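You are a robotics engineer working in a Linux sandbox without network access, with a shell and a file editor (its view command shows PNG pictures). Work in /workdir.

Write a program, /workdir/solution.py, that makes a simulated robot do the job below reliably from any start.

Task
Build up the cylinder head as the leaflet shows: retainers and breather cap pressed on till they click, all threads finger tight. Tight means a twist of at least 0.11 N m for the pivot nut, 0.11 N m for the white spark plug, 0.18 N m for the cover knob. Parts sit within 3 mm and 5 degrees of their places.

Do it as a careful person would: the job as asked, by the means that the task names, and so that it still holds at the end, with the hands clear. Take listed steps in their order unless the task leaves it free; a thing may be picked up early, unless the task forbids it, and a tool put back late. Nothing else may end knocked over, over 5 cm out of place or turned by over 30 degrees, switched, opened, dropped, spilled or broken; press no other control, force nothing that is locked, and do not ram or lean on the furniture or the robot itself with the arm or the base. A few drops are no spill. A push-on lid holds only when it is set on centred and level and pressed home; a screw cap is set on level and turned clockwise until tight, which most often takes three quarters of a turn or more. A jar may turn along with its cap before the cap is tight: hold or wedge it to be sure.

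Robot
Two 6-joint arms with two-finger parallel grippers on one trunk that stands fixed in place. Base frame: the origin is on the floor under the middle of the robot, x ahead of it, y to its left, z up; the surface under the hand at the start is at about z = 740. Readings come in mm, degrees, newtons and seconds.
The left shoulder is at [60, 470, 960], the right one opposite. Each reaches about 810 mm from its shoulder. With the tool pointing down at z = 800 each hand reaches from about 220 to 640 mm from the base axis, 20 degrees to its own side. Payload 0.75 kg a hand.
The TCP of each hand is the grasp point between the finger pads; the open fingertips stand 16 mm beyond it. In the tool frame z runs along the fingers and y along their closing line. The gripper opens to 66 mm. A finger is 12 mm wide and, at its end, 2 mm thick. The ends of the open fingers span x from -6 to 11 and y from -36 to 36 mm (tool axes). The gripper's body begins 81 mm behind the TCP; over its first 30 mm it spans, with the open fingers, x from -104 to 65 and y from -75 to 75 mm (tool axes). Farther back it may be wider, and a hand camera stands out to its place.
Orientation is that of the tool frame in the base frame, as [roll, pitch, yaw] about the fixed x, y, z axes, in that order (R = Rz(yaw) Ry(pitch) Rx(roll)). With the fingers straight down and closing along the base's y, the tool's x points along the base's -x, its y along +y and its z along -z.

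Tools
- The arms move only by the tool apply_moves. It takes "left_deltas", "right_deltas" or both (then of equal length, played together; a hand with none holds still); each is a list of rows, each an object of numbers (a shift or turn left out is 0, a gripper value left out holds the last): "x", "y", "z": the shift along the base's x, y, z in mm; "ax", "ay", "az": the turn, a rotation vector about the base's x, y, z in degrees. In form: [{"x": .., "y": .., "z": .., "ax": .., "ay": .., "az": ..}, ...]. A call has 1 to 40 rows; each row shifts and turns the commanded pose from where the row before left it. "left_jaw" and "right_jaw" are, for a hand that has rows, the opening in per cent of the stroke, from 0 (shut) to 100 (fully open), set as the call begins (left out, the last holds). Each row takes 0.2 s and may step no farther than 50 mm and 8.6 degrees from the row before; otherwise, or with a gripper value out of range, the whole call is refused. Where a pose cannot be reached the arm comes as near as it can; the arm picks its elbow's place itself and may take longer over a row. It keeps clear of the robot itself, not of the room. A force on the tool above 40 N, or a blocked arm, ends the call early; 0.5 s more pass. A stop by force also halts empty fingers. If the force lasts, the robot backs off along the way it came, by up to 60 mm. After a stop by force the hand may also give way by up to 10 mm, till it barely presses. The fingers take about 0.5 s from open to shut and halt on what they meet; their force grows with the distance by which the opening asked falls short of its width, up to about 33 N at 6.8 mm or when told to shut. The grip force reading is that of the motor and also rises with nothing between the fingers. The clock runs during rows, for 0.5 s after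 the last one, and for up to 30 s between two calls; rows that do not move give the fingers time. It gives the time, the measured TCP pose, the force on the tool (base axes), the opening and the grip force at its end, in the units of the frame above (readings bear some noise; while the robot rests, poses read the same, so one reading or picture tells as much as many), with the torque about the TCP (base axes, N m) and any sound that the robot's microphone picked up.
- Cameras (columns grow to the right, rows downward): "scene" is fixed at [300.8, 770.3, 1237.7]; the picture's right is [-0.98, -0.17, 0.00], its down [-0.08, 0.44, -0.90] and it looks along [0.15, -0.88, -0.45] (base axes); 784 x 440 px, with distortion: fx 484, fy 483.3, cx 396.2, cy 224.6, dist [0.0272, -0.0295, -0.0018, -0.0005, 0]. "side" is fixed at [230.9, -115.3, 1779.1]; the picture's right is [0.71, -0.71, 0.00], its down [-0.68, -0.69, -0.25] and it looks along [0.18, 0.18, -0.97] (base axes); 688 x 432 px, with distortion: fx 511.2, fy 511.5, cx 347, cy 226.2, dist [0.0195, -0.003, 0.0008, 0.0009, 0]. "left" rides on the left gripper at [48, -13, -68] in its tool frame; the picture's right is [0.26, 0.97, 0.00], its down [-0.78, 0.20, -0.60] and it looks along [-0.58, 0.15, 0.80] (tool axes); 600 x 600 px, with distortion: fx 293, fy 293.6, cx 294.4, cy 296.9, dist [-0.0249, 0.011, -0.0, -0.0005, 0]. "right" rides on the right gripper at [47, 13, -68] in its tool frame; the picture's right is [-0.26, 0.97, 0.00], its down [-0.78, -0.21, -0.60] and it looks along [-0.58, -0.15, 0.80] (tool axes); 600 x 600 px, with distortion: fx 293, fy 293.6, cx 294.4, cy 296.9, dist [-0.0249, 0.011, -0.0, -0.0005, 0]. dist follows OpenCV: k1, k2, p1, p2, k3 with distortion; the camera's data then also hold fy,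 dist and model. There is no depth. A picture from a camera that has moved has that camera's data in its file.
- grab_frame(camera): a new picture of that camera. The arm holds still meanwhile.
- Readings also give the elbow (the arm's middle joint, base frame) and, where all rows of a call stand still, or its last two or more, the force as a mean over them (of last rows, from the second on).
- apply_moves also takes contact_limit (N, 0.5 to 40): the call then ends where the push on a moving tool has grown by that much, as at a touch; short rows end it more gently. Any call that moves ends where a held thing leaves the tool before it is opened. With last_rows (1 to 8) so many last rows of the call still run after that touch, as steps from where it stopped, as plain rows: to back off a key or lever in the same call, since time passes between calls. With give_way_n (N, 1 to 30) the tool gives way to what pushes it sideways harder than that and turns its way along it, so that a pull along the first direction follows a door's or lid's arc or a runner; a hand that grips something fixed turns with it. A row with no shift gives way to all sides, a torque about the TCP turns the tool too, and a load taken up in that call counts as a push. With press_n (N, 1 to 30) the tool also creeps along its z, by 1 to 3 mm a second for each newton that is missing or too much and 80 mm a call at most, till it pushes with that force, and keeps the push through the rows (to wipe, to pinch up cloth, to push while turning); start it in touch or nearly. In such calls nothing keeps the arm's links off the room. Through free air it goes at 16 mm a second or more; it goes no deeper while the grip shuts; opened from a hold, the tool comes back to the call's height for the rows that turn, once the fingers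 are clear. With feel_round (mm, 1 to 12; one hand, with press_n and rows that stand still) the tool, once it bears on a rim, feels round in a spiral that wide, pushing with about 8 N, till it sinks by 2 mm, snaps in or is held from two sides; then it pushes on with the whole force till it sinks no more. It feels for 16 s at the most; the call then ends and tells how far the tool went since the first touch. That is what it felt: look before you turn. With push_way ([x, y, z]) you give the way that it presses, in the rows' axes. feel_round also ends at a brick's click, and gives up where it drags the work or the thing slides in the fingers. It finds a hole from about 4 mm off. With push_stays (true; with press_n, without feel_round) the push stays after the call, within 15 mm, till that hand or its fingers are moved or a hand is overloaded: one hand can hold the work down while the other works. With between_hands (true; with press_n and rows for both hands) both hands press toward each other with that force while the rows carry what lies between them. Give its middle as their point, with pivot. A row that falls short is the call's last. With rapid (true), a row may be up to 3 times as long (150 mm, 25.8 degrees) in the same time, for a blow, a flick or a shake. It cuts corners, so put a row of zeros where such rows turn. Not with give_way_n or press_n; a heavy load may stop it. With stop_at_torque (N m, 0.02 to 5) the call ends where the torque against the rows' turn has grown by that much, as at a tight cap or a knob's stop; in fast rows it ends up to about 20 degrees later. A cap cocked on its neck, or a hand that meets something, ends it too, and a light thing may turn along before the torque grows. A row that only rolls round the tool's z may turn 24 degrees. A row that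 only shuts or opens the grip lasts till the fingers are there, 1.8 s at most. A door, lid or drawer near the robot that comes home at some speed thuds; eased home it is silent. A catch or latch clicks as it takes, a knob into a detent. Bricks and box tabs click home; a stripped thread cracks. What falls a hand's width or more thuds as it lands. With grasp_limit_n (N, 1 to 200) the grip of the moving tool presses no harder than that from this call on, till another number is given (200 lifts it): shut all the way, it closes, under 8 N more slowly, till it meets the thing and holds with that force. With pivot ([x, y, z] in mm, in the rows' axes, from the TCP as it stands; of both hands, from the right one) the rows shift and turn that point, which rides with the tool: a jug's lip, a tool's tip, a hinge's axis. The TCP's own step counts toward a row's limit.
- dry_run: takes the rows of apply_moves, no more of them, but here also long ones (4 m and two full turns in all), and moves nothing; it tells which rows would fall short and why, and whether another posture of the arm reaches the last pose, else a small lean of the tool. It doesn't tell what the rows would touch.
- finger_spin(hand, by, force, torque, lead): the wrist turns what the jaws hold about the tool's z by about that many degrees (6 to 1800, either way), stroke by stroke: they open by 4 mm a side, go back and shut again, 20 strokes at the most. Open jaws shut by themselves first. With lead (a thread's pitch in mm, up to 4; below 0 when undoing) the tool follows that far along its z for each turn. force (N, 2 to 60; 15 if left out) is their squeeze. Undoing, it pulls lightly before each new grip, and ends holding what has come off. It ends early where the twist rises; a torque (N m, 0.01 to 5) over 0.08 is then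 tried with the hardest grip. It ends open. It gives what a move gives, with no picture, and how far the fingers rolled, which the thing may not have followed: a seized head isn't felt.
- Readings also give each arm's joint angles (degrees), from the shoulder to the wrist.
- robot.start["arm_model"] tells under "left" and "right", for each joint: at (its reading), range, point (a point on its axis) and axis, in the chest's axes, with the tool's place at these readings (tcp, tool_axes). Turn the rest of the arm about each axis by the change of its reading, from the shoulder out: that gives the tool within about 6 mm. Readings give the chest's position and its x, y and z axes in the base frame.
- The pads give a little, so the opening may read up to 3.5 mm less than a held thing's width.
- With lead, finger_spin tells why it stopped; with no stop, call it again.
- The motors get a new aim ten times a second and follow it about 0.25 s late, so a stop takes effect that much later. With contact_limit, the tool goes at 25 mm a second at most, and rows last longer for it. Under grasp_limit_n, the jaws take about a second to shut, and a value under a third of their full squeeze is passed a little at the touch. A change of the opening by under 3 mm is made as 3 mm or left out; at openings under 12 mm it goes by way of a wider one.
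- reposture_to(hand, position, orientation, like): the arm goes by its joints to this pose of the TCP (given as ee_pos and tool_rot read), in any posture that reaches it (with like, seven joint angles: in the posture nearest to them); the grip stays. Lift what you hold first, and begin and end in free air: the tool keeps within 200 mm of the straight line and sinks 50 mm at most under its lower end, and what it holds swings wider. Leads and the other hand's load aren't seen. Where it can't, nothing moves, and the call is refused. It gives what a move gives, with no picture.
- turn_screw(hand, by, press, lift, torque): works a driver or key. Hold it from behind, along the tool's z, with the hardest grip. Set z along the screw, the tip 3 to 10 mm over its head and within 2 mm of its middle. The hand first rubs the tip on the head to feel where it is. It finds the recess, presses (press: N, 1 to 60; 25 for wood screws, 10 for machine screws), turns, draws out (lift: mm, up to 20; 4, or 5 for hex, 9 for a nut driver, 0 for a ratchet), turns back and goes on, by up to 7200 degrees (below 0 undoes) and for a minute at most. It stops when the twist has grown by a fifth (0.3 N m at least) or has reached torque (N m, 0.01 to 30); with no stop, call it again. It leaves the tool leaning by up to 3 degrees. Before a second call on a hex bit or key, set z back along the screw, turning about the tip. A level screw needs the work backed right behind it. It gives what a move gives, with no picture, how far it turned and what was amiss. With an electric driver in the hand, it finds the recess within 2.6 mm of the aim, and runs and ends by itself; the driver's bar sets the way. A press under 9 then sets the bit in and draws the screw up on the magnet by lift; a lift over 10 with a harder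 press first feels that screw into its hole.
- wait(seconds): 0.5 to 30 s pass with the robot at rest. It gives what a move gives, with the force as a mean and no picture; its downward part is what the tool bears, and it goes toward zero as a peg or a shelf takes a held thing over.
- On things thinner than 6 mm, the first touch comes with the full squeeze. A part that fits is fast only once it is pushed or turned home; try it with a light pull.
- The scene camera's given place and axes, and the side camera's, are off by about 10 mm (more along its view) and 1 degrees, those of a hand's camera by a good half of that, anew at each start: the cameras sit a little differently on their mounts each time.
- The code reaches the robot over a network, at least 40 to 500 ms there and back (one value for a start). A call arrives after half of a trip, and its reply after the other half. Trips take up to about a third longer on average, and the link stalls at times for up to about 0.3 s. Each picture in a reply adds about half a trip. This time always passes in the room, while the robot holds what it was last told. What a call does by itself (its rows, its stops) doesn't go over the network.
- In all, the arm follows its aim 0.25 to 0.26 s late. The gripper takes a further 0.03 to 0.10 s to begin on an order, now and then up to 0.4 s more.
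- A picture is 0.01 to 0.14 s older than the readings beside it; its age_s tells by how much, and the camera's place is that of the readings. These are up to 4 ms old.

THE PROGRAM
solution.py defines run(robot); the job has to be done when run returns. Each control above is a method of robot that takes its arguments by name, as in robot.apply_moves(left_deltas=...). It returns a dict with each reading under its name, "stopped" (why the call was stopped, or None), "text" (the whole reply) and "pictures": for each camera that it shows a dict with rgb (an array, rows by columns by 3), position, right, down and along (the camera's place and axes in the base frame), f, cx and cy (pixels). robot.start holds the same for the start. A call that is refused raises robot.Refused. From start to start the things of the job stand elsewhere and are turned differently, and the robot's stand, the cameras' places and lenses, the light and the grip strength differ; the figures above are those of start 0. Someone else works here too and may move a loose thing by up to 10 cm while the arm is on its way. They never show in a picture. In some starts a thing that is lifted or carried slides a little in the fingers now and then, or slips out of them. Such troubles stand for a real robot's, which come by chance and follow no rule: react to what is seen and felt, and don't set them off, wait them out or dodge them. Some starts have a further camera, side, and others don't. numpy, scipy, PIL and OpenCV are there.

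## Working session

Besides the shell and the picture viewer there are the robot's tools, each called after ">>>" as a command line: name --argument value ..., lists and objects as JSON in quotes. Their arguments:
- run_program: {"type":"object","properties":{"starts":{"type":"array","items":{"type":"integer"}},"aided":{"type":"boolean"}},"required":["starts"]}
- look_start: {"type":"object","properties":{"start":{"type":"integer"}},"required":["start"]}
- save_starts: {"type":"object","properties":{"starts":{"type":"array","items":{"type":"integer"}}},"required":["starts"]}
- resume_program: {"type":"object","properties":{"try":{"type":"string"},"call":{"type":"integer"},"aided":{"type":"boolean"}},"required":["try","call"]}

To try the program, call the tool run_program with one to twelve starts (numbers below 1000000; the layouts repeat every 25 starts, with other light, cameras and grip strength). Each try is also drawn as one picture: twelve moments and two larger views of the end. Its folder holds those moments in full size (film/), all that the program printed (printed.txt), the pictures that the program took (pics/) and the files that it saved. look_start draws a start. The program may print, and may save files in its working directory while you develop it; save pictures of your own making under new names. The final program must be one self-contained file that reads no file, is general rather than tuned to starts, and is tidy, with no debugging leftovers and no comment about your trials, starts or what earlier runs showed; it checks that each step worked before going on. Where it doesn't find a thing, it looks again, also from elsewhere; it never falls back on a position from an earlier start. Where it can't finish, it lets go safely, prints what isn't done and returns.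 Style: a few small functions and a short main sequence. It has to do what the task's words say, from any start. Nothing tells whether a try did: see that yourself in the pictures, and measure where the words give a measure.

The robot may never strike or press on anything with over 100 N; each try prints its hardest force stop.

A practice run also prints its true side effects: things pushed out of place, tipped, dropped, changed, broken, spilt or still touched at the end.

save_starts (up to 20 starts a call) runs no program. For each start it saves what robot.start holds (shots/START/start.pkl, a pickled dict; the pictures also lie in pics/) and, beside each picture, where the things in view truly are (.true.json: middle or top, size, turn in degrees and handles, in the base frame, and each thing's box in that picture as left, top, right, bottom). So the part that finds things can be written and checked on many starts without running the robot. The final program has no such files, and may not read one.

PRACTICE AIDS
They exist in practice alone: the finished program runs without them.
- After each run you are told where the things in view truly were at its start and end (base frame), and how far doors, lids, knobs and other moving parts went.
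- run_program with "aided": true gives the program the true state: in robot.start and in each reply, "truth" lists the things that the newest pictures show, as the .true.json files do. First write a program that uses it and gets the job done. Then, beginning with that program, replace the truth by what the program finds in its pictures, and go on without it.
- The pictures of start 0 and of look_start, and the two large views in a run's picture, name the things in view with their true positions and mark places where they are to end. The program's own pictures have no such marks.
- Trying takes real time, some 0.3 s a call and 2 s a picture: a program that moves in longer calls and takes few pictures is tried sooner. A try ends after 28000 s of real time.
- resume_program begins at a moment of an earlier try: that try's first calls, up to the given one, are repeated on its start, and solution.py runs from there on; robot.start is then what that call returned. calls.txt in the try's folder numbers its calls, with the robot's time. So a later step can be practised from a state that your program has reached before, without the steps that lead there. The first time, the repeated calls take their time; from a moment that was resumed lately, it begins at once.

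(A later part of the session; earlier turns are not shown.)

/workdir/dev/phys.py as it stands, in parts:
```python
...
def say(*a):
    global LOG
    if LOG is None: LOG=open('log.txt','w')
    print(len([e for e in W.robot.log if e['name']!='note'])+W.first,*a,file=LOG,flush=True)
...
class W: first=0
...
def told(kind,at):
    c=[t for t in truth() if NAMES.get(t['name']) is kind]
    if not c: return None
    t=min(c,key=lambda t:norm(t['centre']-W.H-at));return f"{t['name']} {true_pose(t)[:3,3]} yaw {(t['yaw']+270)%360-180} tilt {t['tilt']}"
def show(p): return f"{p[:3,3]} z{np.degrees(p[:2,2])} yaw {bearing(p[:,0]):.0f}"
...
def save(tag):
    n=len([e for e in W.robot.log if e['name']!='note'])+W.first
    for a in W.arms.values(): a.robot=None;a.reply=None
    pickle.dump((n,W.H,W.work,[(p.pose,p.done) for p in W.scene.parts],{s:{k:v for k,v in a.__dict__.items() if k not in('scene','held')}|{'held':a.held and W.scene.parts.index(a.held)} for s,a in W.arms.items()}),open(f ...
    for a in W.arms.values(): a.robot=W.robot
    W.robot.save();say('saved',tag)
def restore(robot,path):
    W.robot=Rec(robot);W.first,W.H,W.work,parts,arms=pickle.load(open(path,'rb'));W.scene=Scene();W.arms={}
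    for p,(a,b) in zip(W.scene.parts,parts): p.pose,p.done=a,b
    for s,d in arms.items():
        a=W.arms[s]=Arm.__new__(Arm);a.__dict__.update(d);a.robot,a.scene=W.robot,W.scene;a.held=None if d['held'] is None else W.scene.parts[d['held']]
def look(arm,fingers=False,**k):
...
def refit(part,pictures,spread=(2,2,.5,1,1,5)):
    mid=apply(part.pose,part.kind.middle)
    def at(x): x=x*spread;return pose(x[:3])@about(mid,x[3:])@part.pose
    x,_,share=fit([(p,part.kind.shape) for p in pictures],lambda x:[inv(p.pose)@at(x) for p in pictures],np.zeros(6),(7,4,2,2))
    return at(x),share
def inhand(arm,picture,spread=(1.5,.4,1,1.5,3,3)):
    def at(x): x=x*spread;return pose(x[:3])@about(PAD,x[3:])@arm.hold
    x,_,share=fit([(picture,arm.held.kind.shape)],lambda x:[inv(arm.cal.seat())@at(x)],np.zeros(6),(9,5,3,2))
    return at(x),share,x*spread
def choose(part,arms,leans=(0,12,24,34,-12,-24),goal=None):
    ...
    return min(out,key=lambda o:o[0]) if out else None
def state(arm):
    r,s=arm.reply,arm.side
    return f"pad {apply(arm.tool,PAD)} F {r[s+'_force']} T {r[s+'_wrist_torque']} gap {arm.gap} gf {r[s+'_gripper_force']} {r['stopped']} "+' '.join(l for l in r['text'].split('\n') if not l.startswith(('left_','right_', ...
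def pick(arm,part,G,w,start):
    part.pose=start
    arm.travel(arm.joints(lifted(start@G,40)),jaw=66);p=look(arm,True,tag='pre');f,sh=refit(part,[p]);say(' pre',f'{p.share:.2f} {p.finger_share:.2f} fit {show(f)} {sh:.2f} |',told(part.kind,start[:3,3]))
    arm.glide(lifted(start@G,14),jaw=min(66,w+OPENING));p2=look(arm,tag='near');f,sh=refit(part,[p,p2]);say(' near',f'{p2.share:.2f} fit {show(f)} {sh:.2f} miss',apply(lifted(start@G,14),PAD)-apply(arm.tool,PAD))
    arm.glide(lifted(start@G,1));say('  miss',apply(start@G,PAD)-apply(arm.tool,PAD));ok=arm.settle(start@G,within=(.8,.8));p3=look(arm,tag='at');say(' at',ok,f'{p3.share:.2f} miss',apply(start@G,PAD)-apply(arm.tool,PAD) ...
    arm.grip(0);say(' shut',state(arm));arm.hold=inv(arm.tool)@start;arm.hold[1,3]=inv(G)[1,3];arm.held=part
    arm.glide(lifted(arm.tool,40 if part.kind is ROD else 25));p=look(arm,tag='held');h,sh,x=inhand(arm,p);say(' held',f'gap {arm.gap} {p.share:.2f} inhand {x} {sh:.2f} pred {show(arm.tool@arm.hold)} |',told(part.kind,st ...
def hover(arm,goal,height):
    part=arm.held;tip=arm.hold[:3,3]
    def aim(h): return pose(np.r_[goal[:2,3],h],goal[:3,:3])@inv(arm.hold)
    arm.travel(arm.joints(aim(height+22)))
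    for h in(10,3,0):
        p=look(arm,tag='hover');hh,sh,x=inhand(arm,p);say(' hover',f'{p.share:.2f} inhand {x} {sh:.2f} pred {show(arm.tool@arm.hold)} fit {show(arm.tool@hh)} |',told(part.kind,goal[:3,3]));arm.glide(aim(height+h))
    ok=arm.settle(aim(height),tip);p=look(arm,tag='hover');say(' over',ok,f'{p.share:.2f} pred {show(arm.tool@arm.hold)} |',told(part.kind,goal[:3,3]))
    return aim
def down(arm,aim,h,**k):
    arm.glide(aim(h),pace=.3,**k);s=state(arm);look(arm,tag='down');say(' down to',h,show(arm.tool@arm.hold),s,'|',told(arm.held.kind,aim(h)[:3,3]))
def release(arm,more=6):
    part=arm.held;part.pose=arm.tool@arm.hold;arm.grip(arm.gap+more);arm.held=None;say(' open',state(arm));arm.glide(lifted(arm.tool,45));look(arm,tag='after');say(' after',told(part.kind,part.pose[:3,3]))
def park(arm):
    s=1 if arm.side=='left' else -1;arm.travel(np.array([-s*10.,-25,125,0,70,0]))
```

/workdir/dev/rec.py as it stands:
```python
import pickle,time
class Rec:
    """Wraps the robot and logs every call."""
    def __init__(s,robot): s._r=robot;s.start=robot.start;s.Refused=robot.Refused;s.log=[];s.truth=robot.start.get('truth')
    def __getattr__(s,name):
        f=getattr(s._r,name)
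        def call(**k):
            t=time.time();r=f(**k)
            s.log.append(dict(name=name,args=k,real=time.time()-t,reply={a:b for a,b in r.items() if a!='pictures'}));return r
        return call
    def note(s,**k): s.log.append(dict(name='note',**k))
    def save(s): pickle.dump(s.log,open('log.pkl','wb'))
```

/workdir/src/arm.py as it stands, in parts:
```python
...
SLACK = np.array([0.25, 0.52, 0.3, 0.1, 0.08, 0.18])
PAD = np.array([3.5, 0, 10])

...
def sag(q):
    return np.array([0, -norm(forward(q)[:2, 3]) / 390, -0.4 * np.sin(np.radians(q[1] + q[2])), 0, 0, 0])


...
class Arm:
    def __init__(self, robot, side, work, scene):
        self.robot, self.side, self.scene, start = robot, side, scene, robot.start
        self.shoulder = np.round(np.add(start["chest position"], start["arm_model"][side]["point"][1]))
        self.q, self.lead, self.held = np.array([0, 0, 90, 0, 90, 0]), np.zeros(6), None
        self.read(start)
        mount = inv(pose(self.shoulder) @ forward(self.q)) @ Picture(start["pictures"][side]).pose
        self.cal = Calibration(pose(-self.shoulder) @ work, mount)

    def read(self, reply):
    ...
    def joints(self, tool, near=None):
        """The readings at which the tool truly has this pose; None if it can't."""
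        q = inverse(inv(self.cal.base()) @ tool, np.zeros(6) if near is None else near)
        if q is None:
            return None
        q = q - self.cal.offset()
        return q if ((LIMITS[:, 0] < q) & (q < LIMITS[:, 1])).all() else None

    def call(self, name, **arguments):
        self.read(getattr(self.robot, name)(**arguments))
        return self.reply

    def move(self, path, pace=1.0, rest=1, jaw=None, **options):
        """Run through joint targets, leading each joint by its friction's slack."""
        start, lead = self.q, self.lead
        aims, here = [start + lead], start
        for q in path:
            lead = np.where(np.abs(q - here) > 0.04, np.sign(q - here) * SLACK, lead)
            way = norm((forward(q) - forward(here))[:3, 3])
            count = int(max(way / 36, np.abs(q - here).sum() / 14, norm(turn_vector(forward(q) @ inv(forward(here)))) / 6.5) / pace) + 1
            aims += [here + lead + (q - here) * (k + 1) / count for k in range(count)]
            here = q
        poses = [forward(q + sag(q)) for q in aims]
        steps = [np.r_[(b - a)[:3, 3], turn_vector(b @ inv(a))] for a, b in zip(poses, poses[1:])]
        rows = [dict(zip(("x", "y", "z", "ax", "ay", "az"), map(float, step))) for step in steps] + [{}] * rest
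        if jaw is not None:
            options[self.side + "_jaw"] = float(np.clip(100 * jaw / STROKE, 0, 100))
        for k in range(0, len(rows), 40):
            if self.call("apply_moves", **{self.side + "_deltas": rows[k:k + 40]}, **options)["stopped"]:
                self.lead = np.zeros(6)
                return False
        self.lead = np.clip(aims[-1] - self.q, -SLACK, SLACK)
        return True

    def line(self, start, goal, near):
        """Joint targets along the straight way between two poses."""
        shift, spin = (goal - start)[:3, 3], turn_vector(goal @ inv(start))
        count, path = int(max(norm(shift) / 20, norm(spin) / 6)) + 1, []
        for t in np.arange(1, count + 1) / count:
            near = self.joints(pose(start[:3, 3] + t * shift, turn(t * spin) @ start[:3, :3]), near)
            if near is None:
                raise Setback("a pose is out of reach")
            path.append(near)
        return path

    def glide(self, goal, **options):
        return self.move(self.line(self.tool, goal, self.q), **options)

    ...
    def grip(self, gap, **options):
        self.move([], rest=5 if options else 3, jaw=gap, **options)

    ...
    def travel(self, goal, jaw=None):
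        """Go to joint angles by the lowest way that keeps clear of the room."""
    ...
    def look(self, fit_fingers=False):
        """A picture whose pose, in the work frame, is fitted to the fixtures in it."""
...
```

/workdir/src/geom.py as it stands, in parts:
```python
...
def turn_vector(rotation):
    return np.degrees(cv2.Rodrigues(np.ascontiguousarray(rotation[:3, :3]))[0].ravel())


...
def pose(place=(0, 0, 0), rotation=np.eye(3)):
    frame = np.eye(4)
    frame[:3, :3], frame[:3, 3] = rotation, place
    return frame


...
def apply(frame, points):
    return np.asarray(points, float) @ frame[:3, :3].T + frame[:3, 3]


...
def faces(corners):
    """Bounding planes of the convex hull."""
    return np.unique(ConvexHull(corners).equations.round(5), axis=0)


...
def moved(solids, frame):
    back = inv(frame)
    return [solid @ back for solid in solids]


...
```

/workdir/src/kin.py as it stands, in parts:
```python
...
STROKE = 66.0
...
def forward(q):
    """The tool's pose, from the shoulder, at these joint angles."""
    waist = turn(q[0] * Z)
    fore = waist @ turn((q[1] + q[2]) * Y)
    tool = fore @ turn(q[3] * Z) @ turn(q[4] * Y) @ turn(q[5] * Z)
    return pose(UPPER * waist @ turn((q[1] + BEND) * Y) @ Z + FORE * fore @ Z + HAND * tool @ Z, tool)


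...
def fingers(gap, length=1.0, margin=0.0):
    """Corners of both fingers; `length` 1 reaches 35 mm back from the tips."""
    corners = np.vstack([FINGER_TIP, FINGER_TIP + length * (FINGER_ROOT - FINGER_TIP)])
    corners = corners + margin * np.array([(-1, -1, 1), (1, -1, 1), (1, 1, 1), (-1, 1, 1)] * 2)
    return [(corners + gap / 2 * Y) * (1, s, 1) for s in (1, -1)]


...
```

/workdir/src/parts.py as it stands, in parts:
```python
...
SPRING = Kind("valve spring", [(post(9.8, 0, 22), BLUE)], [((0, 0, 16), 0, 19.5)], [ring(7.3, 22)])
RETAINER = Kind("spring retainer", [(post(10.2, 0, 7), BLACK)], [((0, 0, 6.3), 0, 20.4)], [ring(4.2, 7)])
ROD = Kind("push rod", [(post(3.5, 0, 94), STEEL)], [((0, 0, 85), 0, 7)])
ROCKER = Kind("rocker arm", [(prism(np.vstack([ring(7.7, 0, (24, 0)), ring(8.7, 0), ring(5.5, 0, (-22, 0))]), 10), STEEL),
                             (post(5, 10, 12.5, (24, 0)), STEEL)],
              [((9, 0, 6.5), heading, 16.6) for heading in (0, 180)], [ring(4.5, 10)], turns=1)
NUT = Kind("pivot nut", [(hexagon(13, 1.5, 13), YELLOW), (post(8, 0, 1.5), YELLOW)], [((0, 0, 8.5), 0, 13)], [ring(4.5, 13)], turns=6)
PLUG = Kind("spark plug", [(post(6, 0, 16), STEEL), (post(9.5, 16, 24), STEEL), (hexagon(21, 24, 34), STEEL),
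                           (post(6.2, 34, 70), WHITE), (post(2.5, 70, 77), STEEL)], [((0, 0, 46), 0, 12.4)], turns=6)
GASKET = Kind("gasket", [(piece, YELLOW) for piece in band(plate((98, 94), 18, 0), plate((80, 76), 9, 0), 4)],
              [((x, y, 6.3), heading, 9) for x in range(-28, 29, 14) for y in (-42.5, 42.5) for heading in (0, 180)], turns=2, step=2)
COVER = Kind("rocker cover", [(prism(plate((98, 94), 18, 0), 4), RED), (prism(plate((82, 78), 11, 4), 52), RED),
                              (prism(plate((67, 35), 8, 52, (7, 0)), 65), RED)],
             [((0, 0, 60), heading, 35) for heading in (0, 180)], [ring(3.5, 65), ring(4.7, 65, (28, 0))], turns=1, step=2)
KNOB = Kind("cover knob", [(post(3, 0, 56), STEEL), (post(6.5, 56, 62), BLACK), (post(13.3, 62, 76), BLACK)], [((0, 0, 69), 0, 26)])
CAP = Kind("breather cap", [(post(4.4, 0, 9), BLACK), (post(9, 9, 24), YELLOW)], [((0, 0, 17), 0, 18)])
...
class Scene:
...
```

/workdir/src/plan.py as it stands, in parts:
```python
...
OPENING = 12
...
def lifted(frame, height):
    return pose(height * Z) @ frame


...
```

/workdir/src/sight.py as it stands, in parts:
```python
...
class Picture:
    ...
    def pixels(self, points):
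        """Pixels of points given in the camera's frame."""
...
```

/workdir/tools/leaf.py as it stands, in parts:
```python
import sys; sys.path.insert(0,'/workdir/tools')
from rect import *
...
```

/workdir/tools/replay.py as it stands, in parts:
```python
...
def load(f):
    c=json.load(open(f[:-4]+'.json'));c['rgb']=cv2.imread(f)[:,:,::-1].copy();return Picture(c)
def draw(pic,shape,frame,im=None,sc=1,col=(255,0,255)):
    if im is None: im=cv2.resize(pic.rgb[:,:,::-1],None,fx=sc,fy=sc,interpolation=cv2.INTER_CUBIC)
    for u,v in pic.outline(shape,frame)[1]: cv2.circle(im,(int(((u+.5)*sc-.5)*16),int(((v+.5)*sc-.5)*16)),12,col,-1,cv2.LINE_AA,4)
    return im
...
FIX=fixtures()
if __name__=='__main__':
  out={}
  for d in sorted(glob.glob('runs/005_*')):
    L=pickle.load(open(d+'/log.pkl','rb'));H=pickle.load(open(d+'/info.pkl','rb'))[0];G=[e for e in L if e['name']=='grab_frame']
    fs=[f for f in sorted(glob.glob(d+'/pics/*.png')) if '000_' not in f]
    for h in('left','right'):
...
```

```bash
cd /workdir && python - <<'E'
s=open('src/arm.py').read()
a=s.index('    def move(self');b=s.index('    def line(self')
s=s[:a]+'''    def move(self, path, pace=1.0, rest=1, jaw=None, push=None, **options):
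        """Run through joint targets, leading each joint by its friction's slack, and at last by `push`."""
        here, lead = self.q, self.lead
        aims = [here + lead + self.excess]
        for n, q in enumerate(path):
            extra = push if push is not None and n == len(path) - 1 else np.zeros(6)
            lead = np.where(np.abs(q + extra - here) > 0.04, np.sign(q + extra - here) * SLACK, lead)
            first, last = here + lead + (n == 0) * self.excess, q + lead + extra
            way = inv(forward(first)) @ forward(last)
            count = int(max(norm(way[:3, 3]) / 36, np.abs(last - first).sum() / 14, norm(turn_vector(way)) / 6.5) / pace) + 1
            aims += [first + (last - first) * (k + 1) / count for k in range(count)]
            here = q
        poses = [forward(q + sag(q)) for q in aims]
        steps = [np.r_[(b - a)[:3, 3], turn_vector(b @ inv(a))] for a, b in zip(poses, poses[1:])]
        rows = [dict(zip(("x", "y", "z", "ax", "ay", "az"), map(float, step))) for step in steps] + [{}] * rest
        if jaw is not None:
            options[self.side + "_jaw"] = float(np.clip(100 * jaw / STROKE, 0, 100))
        for k in range(0, len(rows), 40):
            if self.call("apply_moves", **{self.side + "_deltas": rows[k:k + 40]}, **options)["stopped"]:
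                self.lead, self.excess = np.zeros((2, 6))
                return False
        short = aims[-1] - lead - self.q
        self.lead, self.excess = lead, short - (push is None and len(path) > 0) * np.clip(short, -0.7, 0.7)
        return True

    def lean_on(self, force, point):
        """How far each joint must be aimed beyond its place for a point of the tool to push with this force."""
        here = apply(self.tool, point)
        levers = [(apply(self.cal.tool(self.q + np.degrees(1e-3) * e), point) - here) for e in np.eye(6)]
        return np.degrees(np.array(levers) @ force / STIFFNESS)

    def steer(self, goal, point=PAD, leeway=1.0):
        """Joint targets that bring a point of the tool to its place, sparing the large, sticky joints."""
        def miss(q):
            tool = self.cal.tool(q)
            return np.r_[apply(tool, point) - apply(goal, point), turn_vector(tool @ inv(goal))] / (0.2, 0.2, leeway / 2, 0.6, 0.6, 0.6)

        exact, options = self.line(goal, goal, self.q)[-1], []
        rate = np.transpose([(miss(exact + 0.1 * e) - miss(exact)) * 10 for e in np.eye(6)])
        for large in itertools.product((False, True), repeat=3):
            free = np.r_[large, True, True, True]
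            q = np.where(free, exact, self.q)
            q[free] -= np.linalg.solve(rate[:, free].T @ rate[:, free] + np.eye(free.sum()) / 4, rate[:, free].T @ rate @ (q - exact))
            back = (q - self.q) * self.lead <= 0
            options.append((norm(rate @ (q - exact)) ** 2 + (free * (1 + back)) @ (4, 1.5, 4, 0, 0, 0), q))
        return min(options, key=lambda option: option[0])[1]

'''+s[b:]
s=s.replace('''                return True
            self.glide(goal)
''','''                return True
            self.move([self.steer(goal, point, within[1])])
''')
s=s.replace("self.q, self.lead, self.held = np.array([0, 0, 90, 0, 90, 0]), np.zeros(6), None","self.q, self.held = np.array([0, 0, 90, 0, 90, 0]), None\n        self.lead, self.excess = np.zeros((2, 6))")
s=s.replace("PAD = np","STIFFNESS = np.array([43, 265, 227, 10, 37, 10])\nPAD = np")
open('src/arm.py','w').write(s)
s=open('dev/phys.py').read()
a=s.index('def state(');
s=s[:a]+'''def state(arm):
    r,s=arm.reply,arm.side
    return f"pad {apply(arm.tool,PAD)} F {r[s+'_force']} T {r[s+'_wrist_torque']} gap {arm.gap} {r['stopped'] or ''} "+' | '.join(l for l in r['text'].split('\\n') if not l.startswith(('left','right','time_s','chest','truth','stops so')))[:400]
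def servo(arm,goal,point=PAD,tol=(.6,1.2),n=5):
    o=[]
    for k in range(n):
        p=look(arm,tag='servo');m=apply(goal,point)-apply(arm.tool,point);o.append(str(m))
        if norm(m[:2])<tol[0] and abs(m[2])<tol[1]: break
        arm.move([arm.steer(goal,point,tol[1])]);o.append('>'+str(apply(goal,point)-apply(arm.tool,point)))
    say('  servo',f'{p.share:.2f}',*o);return p
def pick(arm,part,G,w,start):
    part.pose=start
    arm.travel(arm.joints(lifted(start@G,40)),jaw=66);p=look(arm,True,tag='pre');f,sh=refit(part,[p]);say(' pre',f'{p.share:.2f} {p.finger_share:.2f} fit {show(f)} {sh:.2f} |',told(part.kind,start[:3,3]))
    arm.glide(lifted(start@G,12),jaw=min(66,w+OPENING));p2=look(arm,tag='near');f,sh=refit(part,[p,p2]);say(' near',f'{p2.share:.2f} fit {show(f)} {sh:.2f}')
    arm.move([arm.steer(lifted(start@G,1))]);servo(arm,start@G,tol=(1,.8))
    arm.grip(0);arm.hold=inv(arm.tool)@start;arm.hold[1,3]=inv(G)[1,3];arm.held=part
    arm.glide(lifted(arm.tool,42 if part.kind is ROD else 25));p=look(arm,tag='held');h,sh,x=inhand(arm,p);say(' held',f'gap {arm.gap} {p.share:.2f} inhand {x} {sh:.2f} pred {show(arm.tool@arm.hold)} |',told(part.kind,start[:3,3]+30*Z))
def hover(arm,goal,height,use=False):
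    part=arm.held
    def aim(h): return pose(np.r_[goal[:2,3],h],goal[:3,:3])@inv(arm.hold)
    arm.travel(arm.joints(aim(height+20)))
    p=look(arm,tag='hover');hh,sh,x=inhand(arm,p);say(' hover',f'{p.share:.2f} inhand {x} {sh:.2f} pred {show(arm.tool@arm.hold)} fit {show(arm.tool@hh)} |',told(part.kind,goal[:3,3]))
    if use: arm.hold=hh
    arm.glide(aim(height+6));p=servo(arm,aim(height),arm.hold[:3,3],(.6,2));say(' over',f'pred {show(arm.tool@arm.hold)} |',told(part.kind,goal[:3,3]))
    return aim
def down(arm,aim,h,force=0,**k):
    now=arm.tool@arm.hold;tip=arm.hold[:3,3];goal=pose((aim(h)@arm.hold)[:3,3]-now[:3,3])@arm.tool
    path=[arm.steer(goal,tip,2)] if now[2,3]-h<12 else arm.line(arm.tool,goal,arm.q)
    arm.move(path,pace=.3,push=arm.lean_on(-force*Z,tip) if force else None,**k);s=state(arm);look(arm,tag='down');say(' down to',h,force,show(arm.tool@arm.hold),s,'|',told(arm.held.kind,aim(h)[:3,3]))
def release(arm,more=6,up=45):
    part=arm.held;part.pose=arm.tool@arm.hold
    if np.abs(arm.excess).max()>.3: arm.move([arm.q])
    arm.grip(arm.gap+more);arm.held=None;say(' open',state(arm));arm.glide(lifted(arm.tool,up));look(arm,tag='after');say(' after',apply(arm.tool,PAD),told(part.kind,part.pose[:3,3]))
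TIP=np.array([3.5,0,15])
def poke(arm,part,at,gap,forces):
    tool=pose(at-apply(arm.tool,TIP))@arm.tool;arm.grip(gap);servo(arm,lifted(tool,4),TIP,(.7,2));arm.move([arm.steer(tool,TIP)],push=arm.lean_on(-2*Z,TIP));q=arm.q
    for f in forces:
        arm.move([q],pace=.3,push=arm.lean_on(-f*Z,TIP));say(' poke',f,state(arm))
        if arm.reply.get('heard'): break
    arm.move([arm.q]);say(' relax',state(arm));arm.glide(lifted(arm.tool,40));look(arm,tag='after');say(' after',apply(arm.tool,PAD),told(part.kind,at))
def park(arm):
    s=1 if arm.side=='left' else -1;arm.travel(np.array([-s*10.,-25,125,0,70,0]))
'''
s=s.replace("a.__dict__.update(d);","a.excess=np.zeros(6);a.__dict__.update(d);")
open('dev/phys.py','w').write(s)
E
cat > solution.py <<'E'
import sys; sys.path.insert(0,'/workdir/dev')
from phys import *
def run(robot):
    try:
        restore(robot,'/workdir/runs/009_start3/state_1.pkl');L,R=W.arms['left'],W.arms['right'];P=W.scene.parts
        if P[6].tilt if hasattr(P[6],'tilt') else P[6].pose[0,3]>100: P[6].pose,P[7].pose=P[7].pose,P[6].pose
        for n,top in((2,128),(3,128),(4,97),(5,97),(6,148)):
            part=P[n];c=choose(part,[L]);say(part.kind.name,c and (c[0],c[6],show(c[4]),show(c[5])))
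            if c is None: continue
            _,arm,G,w,start,goal,lean=c
            pick(arm,part,G,w,start);aim=hover(arm,goal,top+3)
            if part.kind is RETAINER:
                down(arm,aim,124);down(arm,aim,119.5,2);release(arm,up=14);poke(arm,part,goal[:3,3]*(1,1,0)+126.5*Z,12.5,(10,15,20,25,30));part.pose=part.goal
            if part.kind is ROD:
                for h in(91,60,42,36,30): down(arm,aim,h)
                release(arm)
            if part.kind is ROCKER:
                for h in(142,134,128,123): down(arm,aim,h)
                release(arm)
            save(str(n))
    finally: W.robot.save()
E
```

```text
(no output)
```

>>> resume_program --try "009_start3" --call 64 --aided true

```text
start 3: the program crashed; ended at 201 s after 139 calls; force stops 2, the hardest at 42 N; side effects: none; picture: runs/010_start3/film.png
truly, at the start (base frame, mm): valve spring middle [290.0, 207.0, 761.0], turned 69.0 degrees; push rod middle [485.0, 250.0, 797.0], turned -90.0 degrees; rocker arm middle [533.0, 294.0, 756.0], turned -118.0 degrees; valve spring middle [275.0, 22.0, 761.0], turned -178.0 degrees; push rod middle [485.0, 300.0, 797.0], turned -90.0 degrees; rocker arm middle [370.0, 252.0, 757.0], turned -163.0 degrees; cork gasket middle [330.0, -65.0, 760.0], turned -90.0 degrees; rocker cover middle [338.0, -186.0, 783.0], turned 1.0 degrees; spring retainer middle [258.0, 97.0, 754.0], turned 1.0 degrees; pivot nut middle [375.0, 358.0, 757.0], turned 21.0 degrees; spring retainer middle [452.0, 244.0, 754.0], turned -170.0 degrees; pivot nut middle [462.0, 412.0, 757.0], turned 70.0 degrees; white spark plug middle [541.0, -4.0, 751.0], turned -5.0 degrees; cover knob middle [536.0, -147.0, 753.0], turned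 -127.0 degrees; breather cap middle [553.0, 64.0, 749.0], turned -2.0 degrees; cylinder head middle [405.0, 100.0, 824.0], turned -90.0 degrees
truly, at the end (base frame, mm): valve spring middle [421.0, 247.0, 857.0], turned 62.0 degrees; push rod middle [467.0, 250.0, 835.0], turned 118.0 degrees; rocker arm middle [555.0, 321.0, 747.0], turned 180.0 degrees; valve spring middle [422.0, 208.0, 857.0], turned -118.0 degrees; push rod middle [498.0, 429.0, 797.0], turned -88.0 degrees; rocker arm middle [385.0, 376.0, 757.0], turned -161.0 degrees; cork gasket middle [357.0, 58.0, 760.0], turned -88.0 degrees; rocker cover middle [370.0, -63.0, 783.0], turned 3.0 degrees; spring retainer middle [421.0, 248.0, 872.0], turned 49.0 degrees; pivot nut middle [385.0, 482.0, 757.0], turned 23.0 degrees; spring retainer middle [423.0, 208.0, 873.0], turned 178.0 degrees; pivot nut middle [470.0, 540.0, 757.0], turned 72.0 degrees; white spark plug middle [570.0, 12.0, 751.0], turned -5.0 degrees; cover knob middle [544.0, -127.0, 753.0], turned -89.0 degrees; breather cap middle [568.0, 73.0, 750.0], turned 118.0 degrees; cylinder head middle [426.0, 228.0, 824.0], turned -87.0 degrees
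Traceback (most recent call last):
  File "solution.py", line 11, in run
    pick(arm,part,G,w,start);aim=hover(arm,goal,top+3)
                                 ~~~~~^^^^^^^^^^^^^^^^
  File "/workdir/dev/phys.py", line 87, in hover
    arm.travel(arm.joints(aim(height+20)))
    ~~~~~~~~~~^^^^^^^^^^^^^^^^^^^^^^^^^^^^
  File "/workdir/src/arm.py", line 168, in travel
    raise Setback("the arm was stopped on its way: " + self.reply["stopped"])
arm.Setback: the arm was stopped on its way: stopped in row 6 (left hand): the held thing left the tool; the commanded pose is now the measured one
```

```bash
cd /workdir && cut -c1-360 runs/010_start3/log.txt; python - <<'E'
import pickle,numpy as np
np.set_printoptions(suppress=True,linewidth=200,precision=1)
L=[e for e in pickle.load(open('runs/010_start3/log.pkl','rb')) if e['name']!='note']
for n,e in enumerate(L):
    if e['name']=='apply_moves' and n>len(L)-22:
        r=e['reply'];print(n+65,len(e['args']['left_deltas']),np.sum([[r.get(k,0) for k in('x','y','z')] for r in e['args']['left_deltas']],0),r['left_ee_pos'],r['left_force'],r['stopped'],e['args'].get('left_jaw'))
E
```

```text
64 spring retainer (np.float64(3.169935918051713), 0, '[-147.    -3.     0.5] z[0. 0.] yaw -59', '[ -4.  20. 118.] z[0. 0.] yaw -15')
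66  pre 0.82 0.87 fit [-146.9   -2.9    0.8] z[ 1.  -0.7] yaw -58 0.99 | spring retainer [-147.    -3.     0.5] yaw 91.0 tilt 0
68  near 0.86 fit [-147.    -2.7    0.8] z[-1.3  1.3] yaw -58 0.95
70   servo 0.87 [ 0.7 -0.6 -0.2]
73  held gap 19.7 0.95 inhand [ 0.8 -0.   0.2  0.1 -2.1  0.5] 0.88 pred [-149.2   -2.2   24.2] z[ 0.3 -0.5] yaw -59 | spring retainer [-150.    -2.    24.5] yaw 92.0 tilt 1
75  hover 0.92 inhand [ 0.8 -0.   0.3 -0.1 -1.3  0.1] 0.89 pred [ -2.9  18.9 155.3] z[-0.8  0.2] yaw -14 fit [ -3.5  19.1 155.1] z[-2.   0.4] yaw -15 | spring retainer [ -3.   19.  154.5] yaw 136.0 tilt 1
79   servo 0.85 [ 0.6  0.5 -5.4] >[ 0.  -0.6  1. ] [-0.1 -0.3  1.1]
79  over pred [ -3.9  20.3 129.9] z[ 0.2 -0.9] yaw -15 | spring retainer [ -4.   20.  129.5] yaw 136.0 tilt 1
81  down to 124 0 [ -4.1  20.  124.5] z[ 0.5 -1. ] yaw -15 pad [ -5.5  20.2 130.7] F [-0.7, 1.6, 2.4] T [0.0, -0.08, -0.08] gap 19.7   | spring retainer [ -4.   20.  123.5] yaw 136.0 tilt 1
83  down to 119.5 2 [ -3.7  20.2 120.4] z[ 0.5 -1.2] yaw -15 pad [ -4.7  20.8 126.6] F [1.1, -2.2, 6.8] T [-0.02, 0.13, -0.04] gap 19.7   | spring retainer [ -4.   20.  119.5] yaw 136.0 tilt 1
85  open pad [ -5.2  21.  126.5] F [-2.1, 2.3, -1.2] T [-0.15, -0.07, 0.04] gap 25.7  
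87  after [ -5.7  23.4 136.3] spring retainer [ -4.   20.  119.5] yaw 136.0 tilt 0
95   servo 0.84 [ 0.8 -3.7 -2.4] >[-0.   0.6 -3.3] [-0.1  0.7 -3.5] >[-1.   1.1 -2. ] [-1.2  1.2 -2.2] >[-0.3  0.1 -0.8] [-0.3  0.2 -0.6]
97  poke 10 pad [ -4.2  20.8 131.4] F [1.7, -2.4, 14.8] T [-0.01, 0.15, -0.03] gap 12.7  
98  poke 15 pad [ -4.5  20.7 130.4] F [2.5, -3.9, 19.1] T [0.02, 0.11, -0.04] gap 12.8  heard: snap
99  relax pad [ -4.9  20.7 130.6] F [-1.9, 0.7, 4.7] T [0.07, 0.06, -0.13] gap 12.8  
101  after [ -5.   22.1 165. ] spring retainer [ -4.   20.  118.5] yaw 136.0 tilt 0
101 saved 2
101 spring retainer (np.float64(3.315572851868206), 12, '[ 47.  144.    0.5] z[ 0. -0.] yaw -5', '[ -4. -20. 118.] z[ 0. -0.] yaw -15')
103  pre 0.92 0.99 fit [ 46.6 144.4   0.6] z[1.  0.5] yaw -5 0.95 | spring retainer [ 47.  144.    0.5] yaw -80.0 tilt 0
105  near 0.87 fit [ 46.7 144.3   0.3] z[1.3 0.7] yaw -4 0.92
113   servo 0.91 [-1.2  1.3 -2.1] >[ 1.1 -1.5  1.6] [ 0.9 -1.3  1.4] >[ 0.1 -0.5  1.3] [ 0.3 -0.3  1.4] >[ 0.3  0.3 -0.6] [ 0.5  0.5 -0.2]
116  held gap 19.9 0.95 inhand [-0.3  0.3  0.3  2.1 -2.4 -2.3] 0.93 pred [ 44.6 144.3  24.6] z[ 0.5 -0.2] yaw -5 | spring retainer [ 45.  144.   25.5] yaw -80.0 tilt 0
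118  hover 0.91 inhand [-0.4  0.1 -0.   0.3  1.8 -0.5] 0.94 pred [ -3.5 -24.2 156.4] z[-0.3  0.8] yaw -15 fit [ -3.3 -24.2 156.5] z[1.6 0.7] yaw -14 | spring retainer [ -4.   20.  118.5] yaw 136.0 tilt 0
122   servo 0.88 [-0.6 -1.6 -5.4] >[ 0.1  0.1 -0.5] [ 0.   0.2 -0.4]
122  over pred [ -4.  -20.2 131.4] z[0.2 0.1] yaw -15 | spring retainer [ -3.  -20.  131.5] yaw -90.0 tilt 0
124  down to 124 0 [ -5.  -19.8 122.8] z[ 0.8 -0.4] yaw -15 pad [ -4.9 -19.7 130.2] F [-4.3, 2.8, 2.2] T [-0.06, 0.02, -0.02] gap 19.9   | spring retainer [ -4.  -20.  122.5] yaw -90.0 tilt 2
126  down to 119.5 2 [ -4.7 -19.8 119.6] z[ 0.7 -0.5] yaw -15 pad [ -4.7 -19.7 127. ] F [-3.9, 3.7, 4.6] T [-0.13, -0.01, -0.08] gap 19.9   | spring retainer [ -4.  -20.  119.5] yaw -90.0 tilt 2
128  open pad [ -4.5 -19.3 127.3] F [-2.5, 2.7, -0.5] T [-0.09, 0.0, -0.06] gap 25.9  
130  after [ -5.1 -16.1 135.8] spring retainer [ -4.  -20.  119.5] yaw -94.0 tilt 0
138   servo 0.85 [-0.8 -3.7 -1.6] >[-0.2 -0.8 -2.4] [-0.2 -0.5 -2.7] >[-0.7  0.1 -1.3] [-0.8  0.3 -1.4] >[-0.5 -0.1 -0.2] [-0.4  0.3 -0.3]
140  poke 10 pad [ -6.  -18.9 131.4] F [0.3, -0.8, 11.6] T [0.04, -0.01, 0.0] gap 12.9  
141  poke 15 pad [ -5.9 -18.7 131.3] F [2.2, 0.2, 15.6] T [-0.1, -0.04, -0.13] gap 12.9  
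142  poke 20 pad [ -5.9 -18.6 131.2] F [5.1, -1.8, 22.5] T [0.18, 0.01, -0.03] gap 12.9  
143  poke 25 pad [ -5.8 -18.5 131.1] F [9.6, -8.6, 27.1] T [0.01, 0.13, -0.08] gap 12.9  
144  poke 30 pad [ -5.7 -18.2 131. ] F [4.6, -2.0, 29.0] T [-0.17, 0.03, -0.09] gap 12.9  
145  relax pad [ -6.  -18.8 131.8] F [-3.4, 3.4, 3.7] T [-0.08, -0.12, -0.02] gap 12.9  
147  after [ -6.2 -17.7 166.5] spring retainer [ -4.  -20.  119.5] yaw -94.0 tilt 0
147 saved 3
147 push rod (np.float64(1.0401757842200863), 0, '[ 80. 150.   0.] z[0. 0.] yaw -75', '[42. 20. 34.] z[0. 0.] yaw 0')
149  pre 0.86 0.96 fit [ 80.5 150.   -0.1] z[-0.4  0.8] yaw -75 0.79 | push rod [ 80. 150.   0.] yaw 0.0 tilt 0
151  near 0.89 fit [ 80.7 149.7  -0.1] z[-0.5  1. ] yaw -73 0.77
155   servo 0.89 [ 0.7 -0.3 -0.8] >[0.8 0.1 0.7] [ 0.8 -0.2  0.8]
158  held gap 5.5 0.89 inhand [-0.2  0.1  1.  -0.8 -1.9  0.1] 0.95 pred [ 76.  152.4  38. ] z[ 0.6 -0.6] yaw -75 | push rod [ 80. 200.   0.] yaw 0.0 tilt 0
160  hover 0.87 inhand [-0.3  0.7 -0.4  0.1 -1.8 -0.1] 0.86 pred [ 42.1  15.9 125.5] z[-0.5  0.4] yaw -0 fit [ 45.   16.5 126. ] z[-2.3  0.5] yaw -0 | push rod [ 42.  17. 125.] yaw 70.0 tilt 2
171   servo 0.83 [-1.2 -1.2 -6.1] >[ 0.5 -1.   1.1] [ 0.2 -1.2  1.4] >[ 1.3 -0.6  2.3] [ 0.9 -0.7  2.3] >[-0.2  0.2  2.3] [-0.5  0.2  2.3] >[-0.5  0.   1.3] [-0.7  0.3  1.2] >[ 1.6 -1.7  1.3]
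171  over pred [40.4 21.7 98.7] z[ 1.1 -0.3] yaw 0 | push rod [44. 20. 99.] yaw 70.0 tilt 1
173  down to 91 0 [43.5 17.7 97.6] z[0.6 0.4] yaw 0 pad [ 44.3  19.  181.5] F [-1.4, 0.9, 1.5] T [0.14, 0.06, -0.07] gap 5.4   | push rod [44. 19. 98.] yaw 71.0 tilt 1
175  down to 60 0 [54.9 16.4 81.6] z[-1.9  2.1] yaw 1 pad [ 52.3  20.6 165.6] F [6.4, -2.7, 20.0] T [0.1, 0.07, 0.09] gap 5.6   | push rod [50. 19. 96.] yaw 70.0 tilt 5
177  down to 42 0 [45.3 13.8 59.9] z[-3.3  3.4] yaw 1 pad [ 40.6  19.4 143.6] F [2.5, 0.7, 17.6] T [0.2, 0.02, -0.13] gap 5.8   | push rod [39. 19. 96.] yaw 70.0 tilt 8
179  down to 36 0 [39.5 13.2 35.8] z[-3.3  3.8] yaw 0 pad [ 34.9  19.4 119.9] F [3.2, -3.6, 18.8] T [0.07, 0.06, 0.07] gap 5.8   | push rod [28. 21. 92.] yaw 73.0 tilt 22
181  down to 30 0 [38.3 15.6 28.3] z[-2.8  3.5] yaw 0 pad [ 34.4  21.9 112.2] F [4.4, -7.3, 17.2] T [0.17, 0.25, 0.15] gap 5.5   | push rod [29. 23. 86.] yaw 74.0 tilt 19
182  open pad [ 33.   21.8 102.6] F [4.1, -8.5, 8.6] T [0.23, 0.12, 0.09] gap 15.5  
184  after [ 29.3  27.9 117.5] push rod [40. 23. 39.] yaw 127.0 tilt 1
184 saved 4
184 push rod (np.float64(0.9243556860331408), 0, '[ 80. 200.   0.] z[0. 0.] yaw -15', '[ 42. -20.  34.] z[0. 0.] yaw 0')
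186  pre 0.29 0.97 fit [ 82.2 200.4   0.1] z[ 0.1 -0.3] yaw -15 0.13 | push rod [ 57. 135.  38.] yaw 128.0 tilt 1
188  near 0.25 fit [ 81.7 200.7  -0. ] z[-0.7 -0.3] yaw -15 0.09
199   servo 0.18 [ 17.3  43.5 -18.8] >[ 15.7  43.8 -18.6] [ 15.5  43.9 -18.6] >[ 15.4  43.7 -18.6] [ 15.1  43.8 -18.6] >[ 16.   43.7 -18.8] [ 15.9  43.8 -18.6] >[ 15.   43.8 -18.6] [ 15.2  44.1 -18.7] >[ 14.7  43.5 -18.5]
202  held gap 5.6 0.17 inhand [-1.1  0.1  0.4  1.1 -0.  -0.1] 0.70 pred [ 51.5 151.9  19.1] z[ 1.5 -1. ] yaw -16 | push rod [ 61. 151.  45.] yaw 138.0 tilt 2
183 4 [ 1.  -1.7 48.1] [438.6, 132.5, 878.8] [5.4, -7.9, -14.4] None None
185 7 [ 45.3 175.4 -18.6] [475.1, 266.7, 888.0] [4.2, -17.6, 6.0] None 100.0
187 4 [  1.1   8.2 -37.5] [471.9, 258.8, 864.6] [-5.3, -19.3, 17.5] None 28.78787878787879
189 2 [  0.9   8.3 -17.4] [471.5, 258.7, 865.1] [-4.8, -0.2, 1.0] stopped in row 2 (left hand): the force on the tool passed its limit at 42 N (the readings are from after the stop); the commanded pose is now the measured one None
191 3 [ 18.3  45.8 -23.1] [472.9, 258.6, 864.9] [-20.3, -6.9, 21.9] None None
193 2 [ 1.9  7.7 -7.3] [473.2, 258.7, 864.8] [-23.5, -8.9, 28.4] None None
195 2 [ 2.1  7.6 -5.9] [472.7, 258.7, 865.1] [1.7, -2.9, 3.2] stopped in row 2 (left hand): the force on the tool passed its limit at 40 N (the readings are from after the stop); the commanded pose is now the measured one None
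197 3 [ 16.8  45.9 -23. ] [473.7, 258.6, 864.8] [-11.6, -10.7, 22.5] None None
199 2 [ 0.2  8.8 -7.9] [473.8, 258.9, 864.7] [-9.8, -14.6, 34.0] None None
200 3 [0 0 0] [474.0, 259.4, 864.9] [-16.8, -11.1, 30.5] None 0.0
201 5 [-11.9 -35.6  63.6] [464.3, 255.4, 882.4] [-0.7, -8.3, -10.5] None None
203 15 [ -25.2 -169.4   77. ] [472.7, 193.4, 973.0] [-2.5, 1.5, -1.1] stopped in row 6 (left hand): the held thing left the tool; the commanded pose is now the measured one None
```

```bash
cd /workdir && ls runs/010_start3/pics | grep png | tr '\n' ' '; cat > tools/over.py <<'E'
"""over.py run out crop scale cols calls...: pictures with the model drawn (crop round the pads)"""
import sys; sys.path[:0]=['/workdir/tools','/workdir/dev']
from replay import *
from parts import *
KINDS={k.name:k for k in(SPRING,RETAINER,ROD,ROCKER,NUT,PLUG,GASKET,COVER,KNOB,CAP)}
def entries(run):
    L=pickle.load(open(f'{run}/log.pkl','rb'));fs=[f for f in sorted(glob.glob(run+'/pics/*.png'),key=lambda f:int(f.split('/')[-1].split('_')[0])) if '/000_' not in f]
    G=[k for k,e in enumerate(L) if e['name']=='grab_frame'];fs=fs[len(fs)-len(G):];out={}
    for f,k in zip(fs,G):
        n=L[k+1] if k+1<len(L) and L[k+1]['name']=='note' else {}
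        out[int(f.split('/')[-1].split('_')[0])]=dict(n,f=f,truth=L[k]['reply'].get('truth'))
    return out
if __name__=='__main__':
    run,out,crop,sc,cols=sys.argv[1:6];crop,sc,cols=int(crop),float(sc),int(cols);E=entries(run);ims=[]
    for a in sys.argv[6:]:
        e=E[int(a.rstrip('n'))];p=load(e['f']);p.blind=moved([faces(f) for f in fingers(e['gap'],2.2,.5)],inv(e['seat']))
        im=cv2.resize((255*(p.rgb[:,:,::-1]/255.)**.65).astype(np.uint8),None,fx=sc,fy=sc,interpolation=cv2.INTER_CUBIC)
        if a[-1]!='n':
            draw(p,FIX,inv(e['pose']),im,sc,(0,255,0))
            if e['held']: draw(p,KINDS[e['held']].shape,inv(e['seat'])@e['hold'],im,sc)
        c=p.pixels(apply(inv(e['seat']),(e['hold'][:3,3]+PAD)/2 if e['held'] else PAD+5*Z));u,v=np.clip(c-crop/2,0,600-crop)
        im=im[int(v*sc):int(v*sc)+int(crop*sc),int(u*sc):int(u*sc)+int(crop*sc)][::-1,::-1].copy();cv2.putText(im,a,(4,14),0,.5,(0,255,255));ims.append(im)
    ims+=[ims[0]*0]*(-len(ims)%cols);cv2.imwrite(out,np.vstack([np.hstack(ims[k:k+cols]) for k in range(0,len(ims),cols)]))
E
python tools/over.py runs/010_start3 v/a.png 250 2.1 3 158n 160n 160 162n 171n 173n
```

```text
076_left.png 079_left.png 081_left.png 083_left.png 087_left.png 089_left.png 091_left.png 094_left.png 096_left.png 098_left.png 103_left.png 105_left.png 107_left.png 109_left.png 112_left.png 119_left.png 121_left.png 124_left.png 126_left.png 128_left.png 130_left.png 132_left.png 136_left.png 138_left.png 141_left.png 143_left.png 145_left.png 147_left.png 152_left.png 154_left.png 156_left.png 158_left.png 160_left.png 171_left.png 173_left.png 175_left.png 177_left.png 180_left.png 183_left.png 185_left.png 188_left.png 190_left.png 192_left.png 194_left.png 196_left.png 199_left.png 202_left.png 204_left.png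 206_left.png 208_left.png 212_left.png 214_left.png 216_left.png 218_left.png 221_left.png 223_left.png 225_left.png 227_left.png 232_left.png Traceback (most recent call last):
  File "/workdir/tools/over.py", line 16, in <module>
    e=E[int(a.rstrip('n'))];p=load(e['f']);p.blind=moved([faces(f) for f in fingers(e['gap'],2.2,.5)],inv(e['seat']))
      ~^^^^^^^^^^^^^^^^^^^^
KeyError: 162
```

View /workdir/v/a.png

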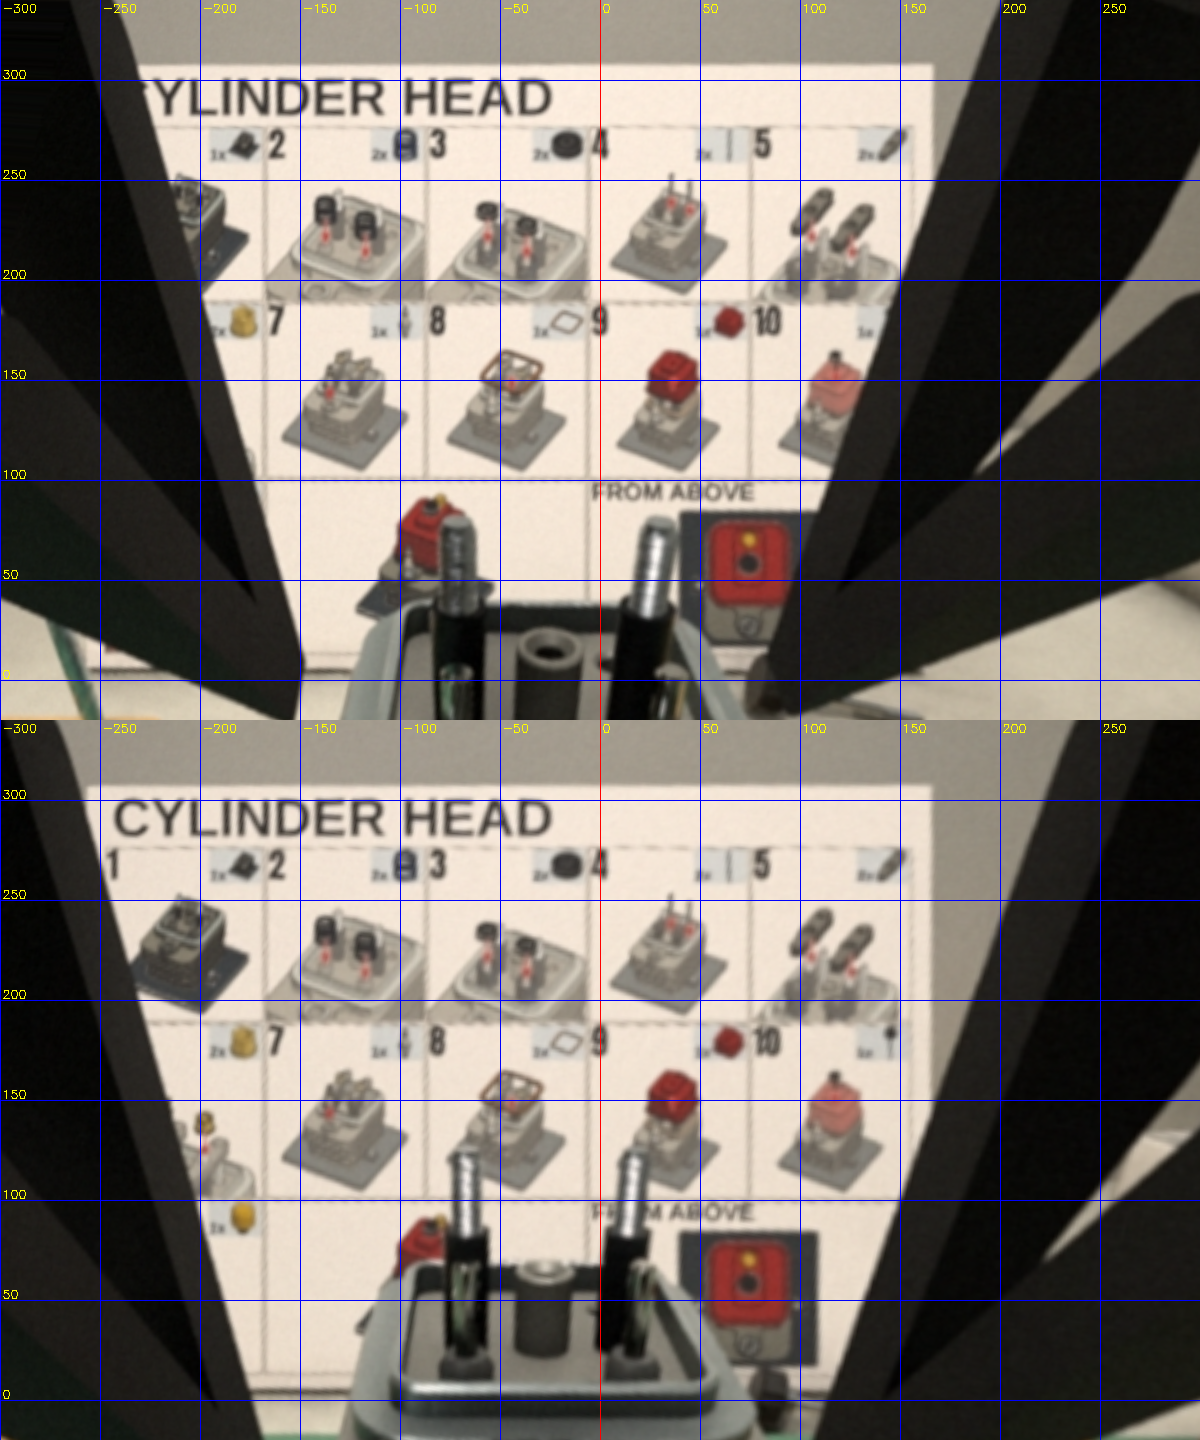

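```bash
cd /workdir && sed -n '1,4p;66,70p' runs/010_start3/calls.txt | cut -c1-150; python - <<'E'
s=open('tools/over.py').read()
s=s.replace("out[int(f.split('/')[-1].split('_')[0])]=","out[first+sum(e['name']!='note' for e in L[:k+1])]=").replace("    G=[k for","    first=L[0].get('first',64 if '010' in run else 0)\n    G=[k for")
open('tools/over.py','w').write(s)
s=open('dev/phys.py').read()
s=s.replace("W.scene=Scene();W.arms={}","W.scene=Scene();W.arms={};W.robot.note(first=W.first)")
open('dev/phys.py','w').write(s)
E
python tools/over.py runs/010_start3 v/a.png 250 2.1 3 158n 160n 160 162n 170n 173n
```

```text
1 0.5 s grab_frame
2 1.7 s grab_frame
3 7.4 s apply_moves
4 11.2 s apply_moves
66 72.1 s grab_frame
67 73.5 s apply_moves
68 73.6 s grab_frame
69 74.7 s apply_moves
70 74.7 s grab_frame
```

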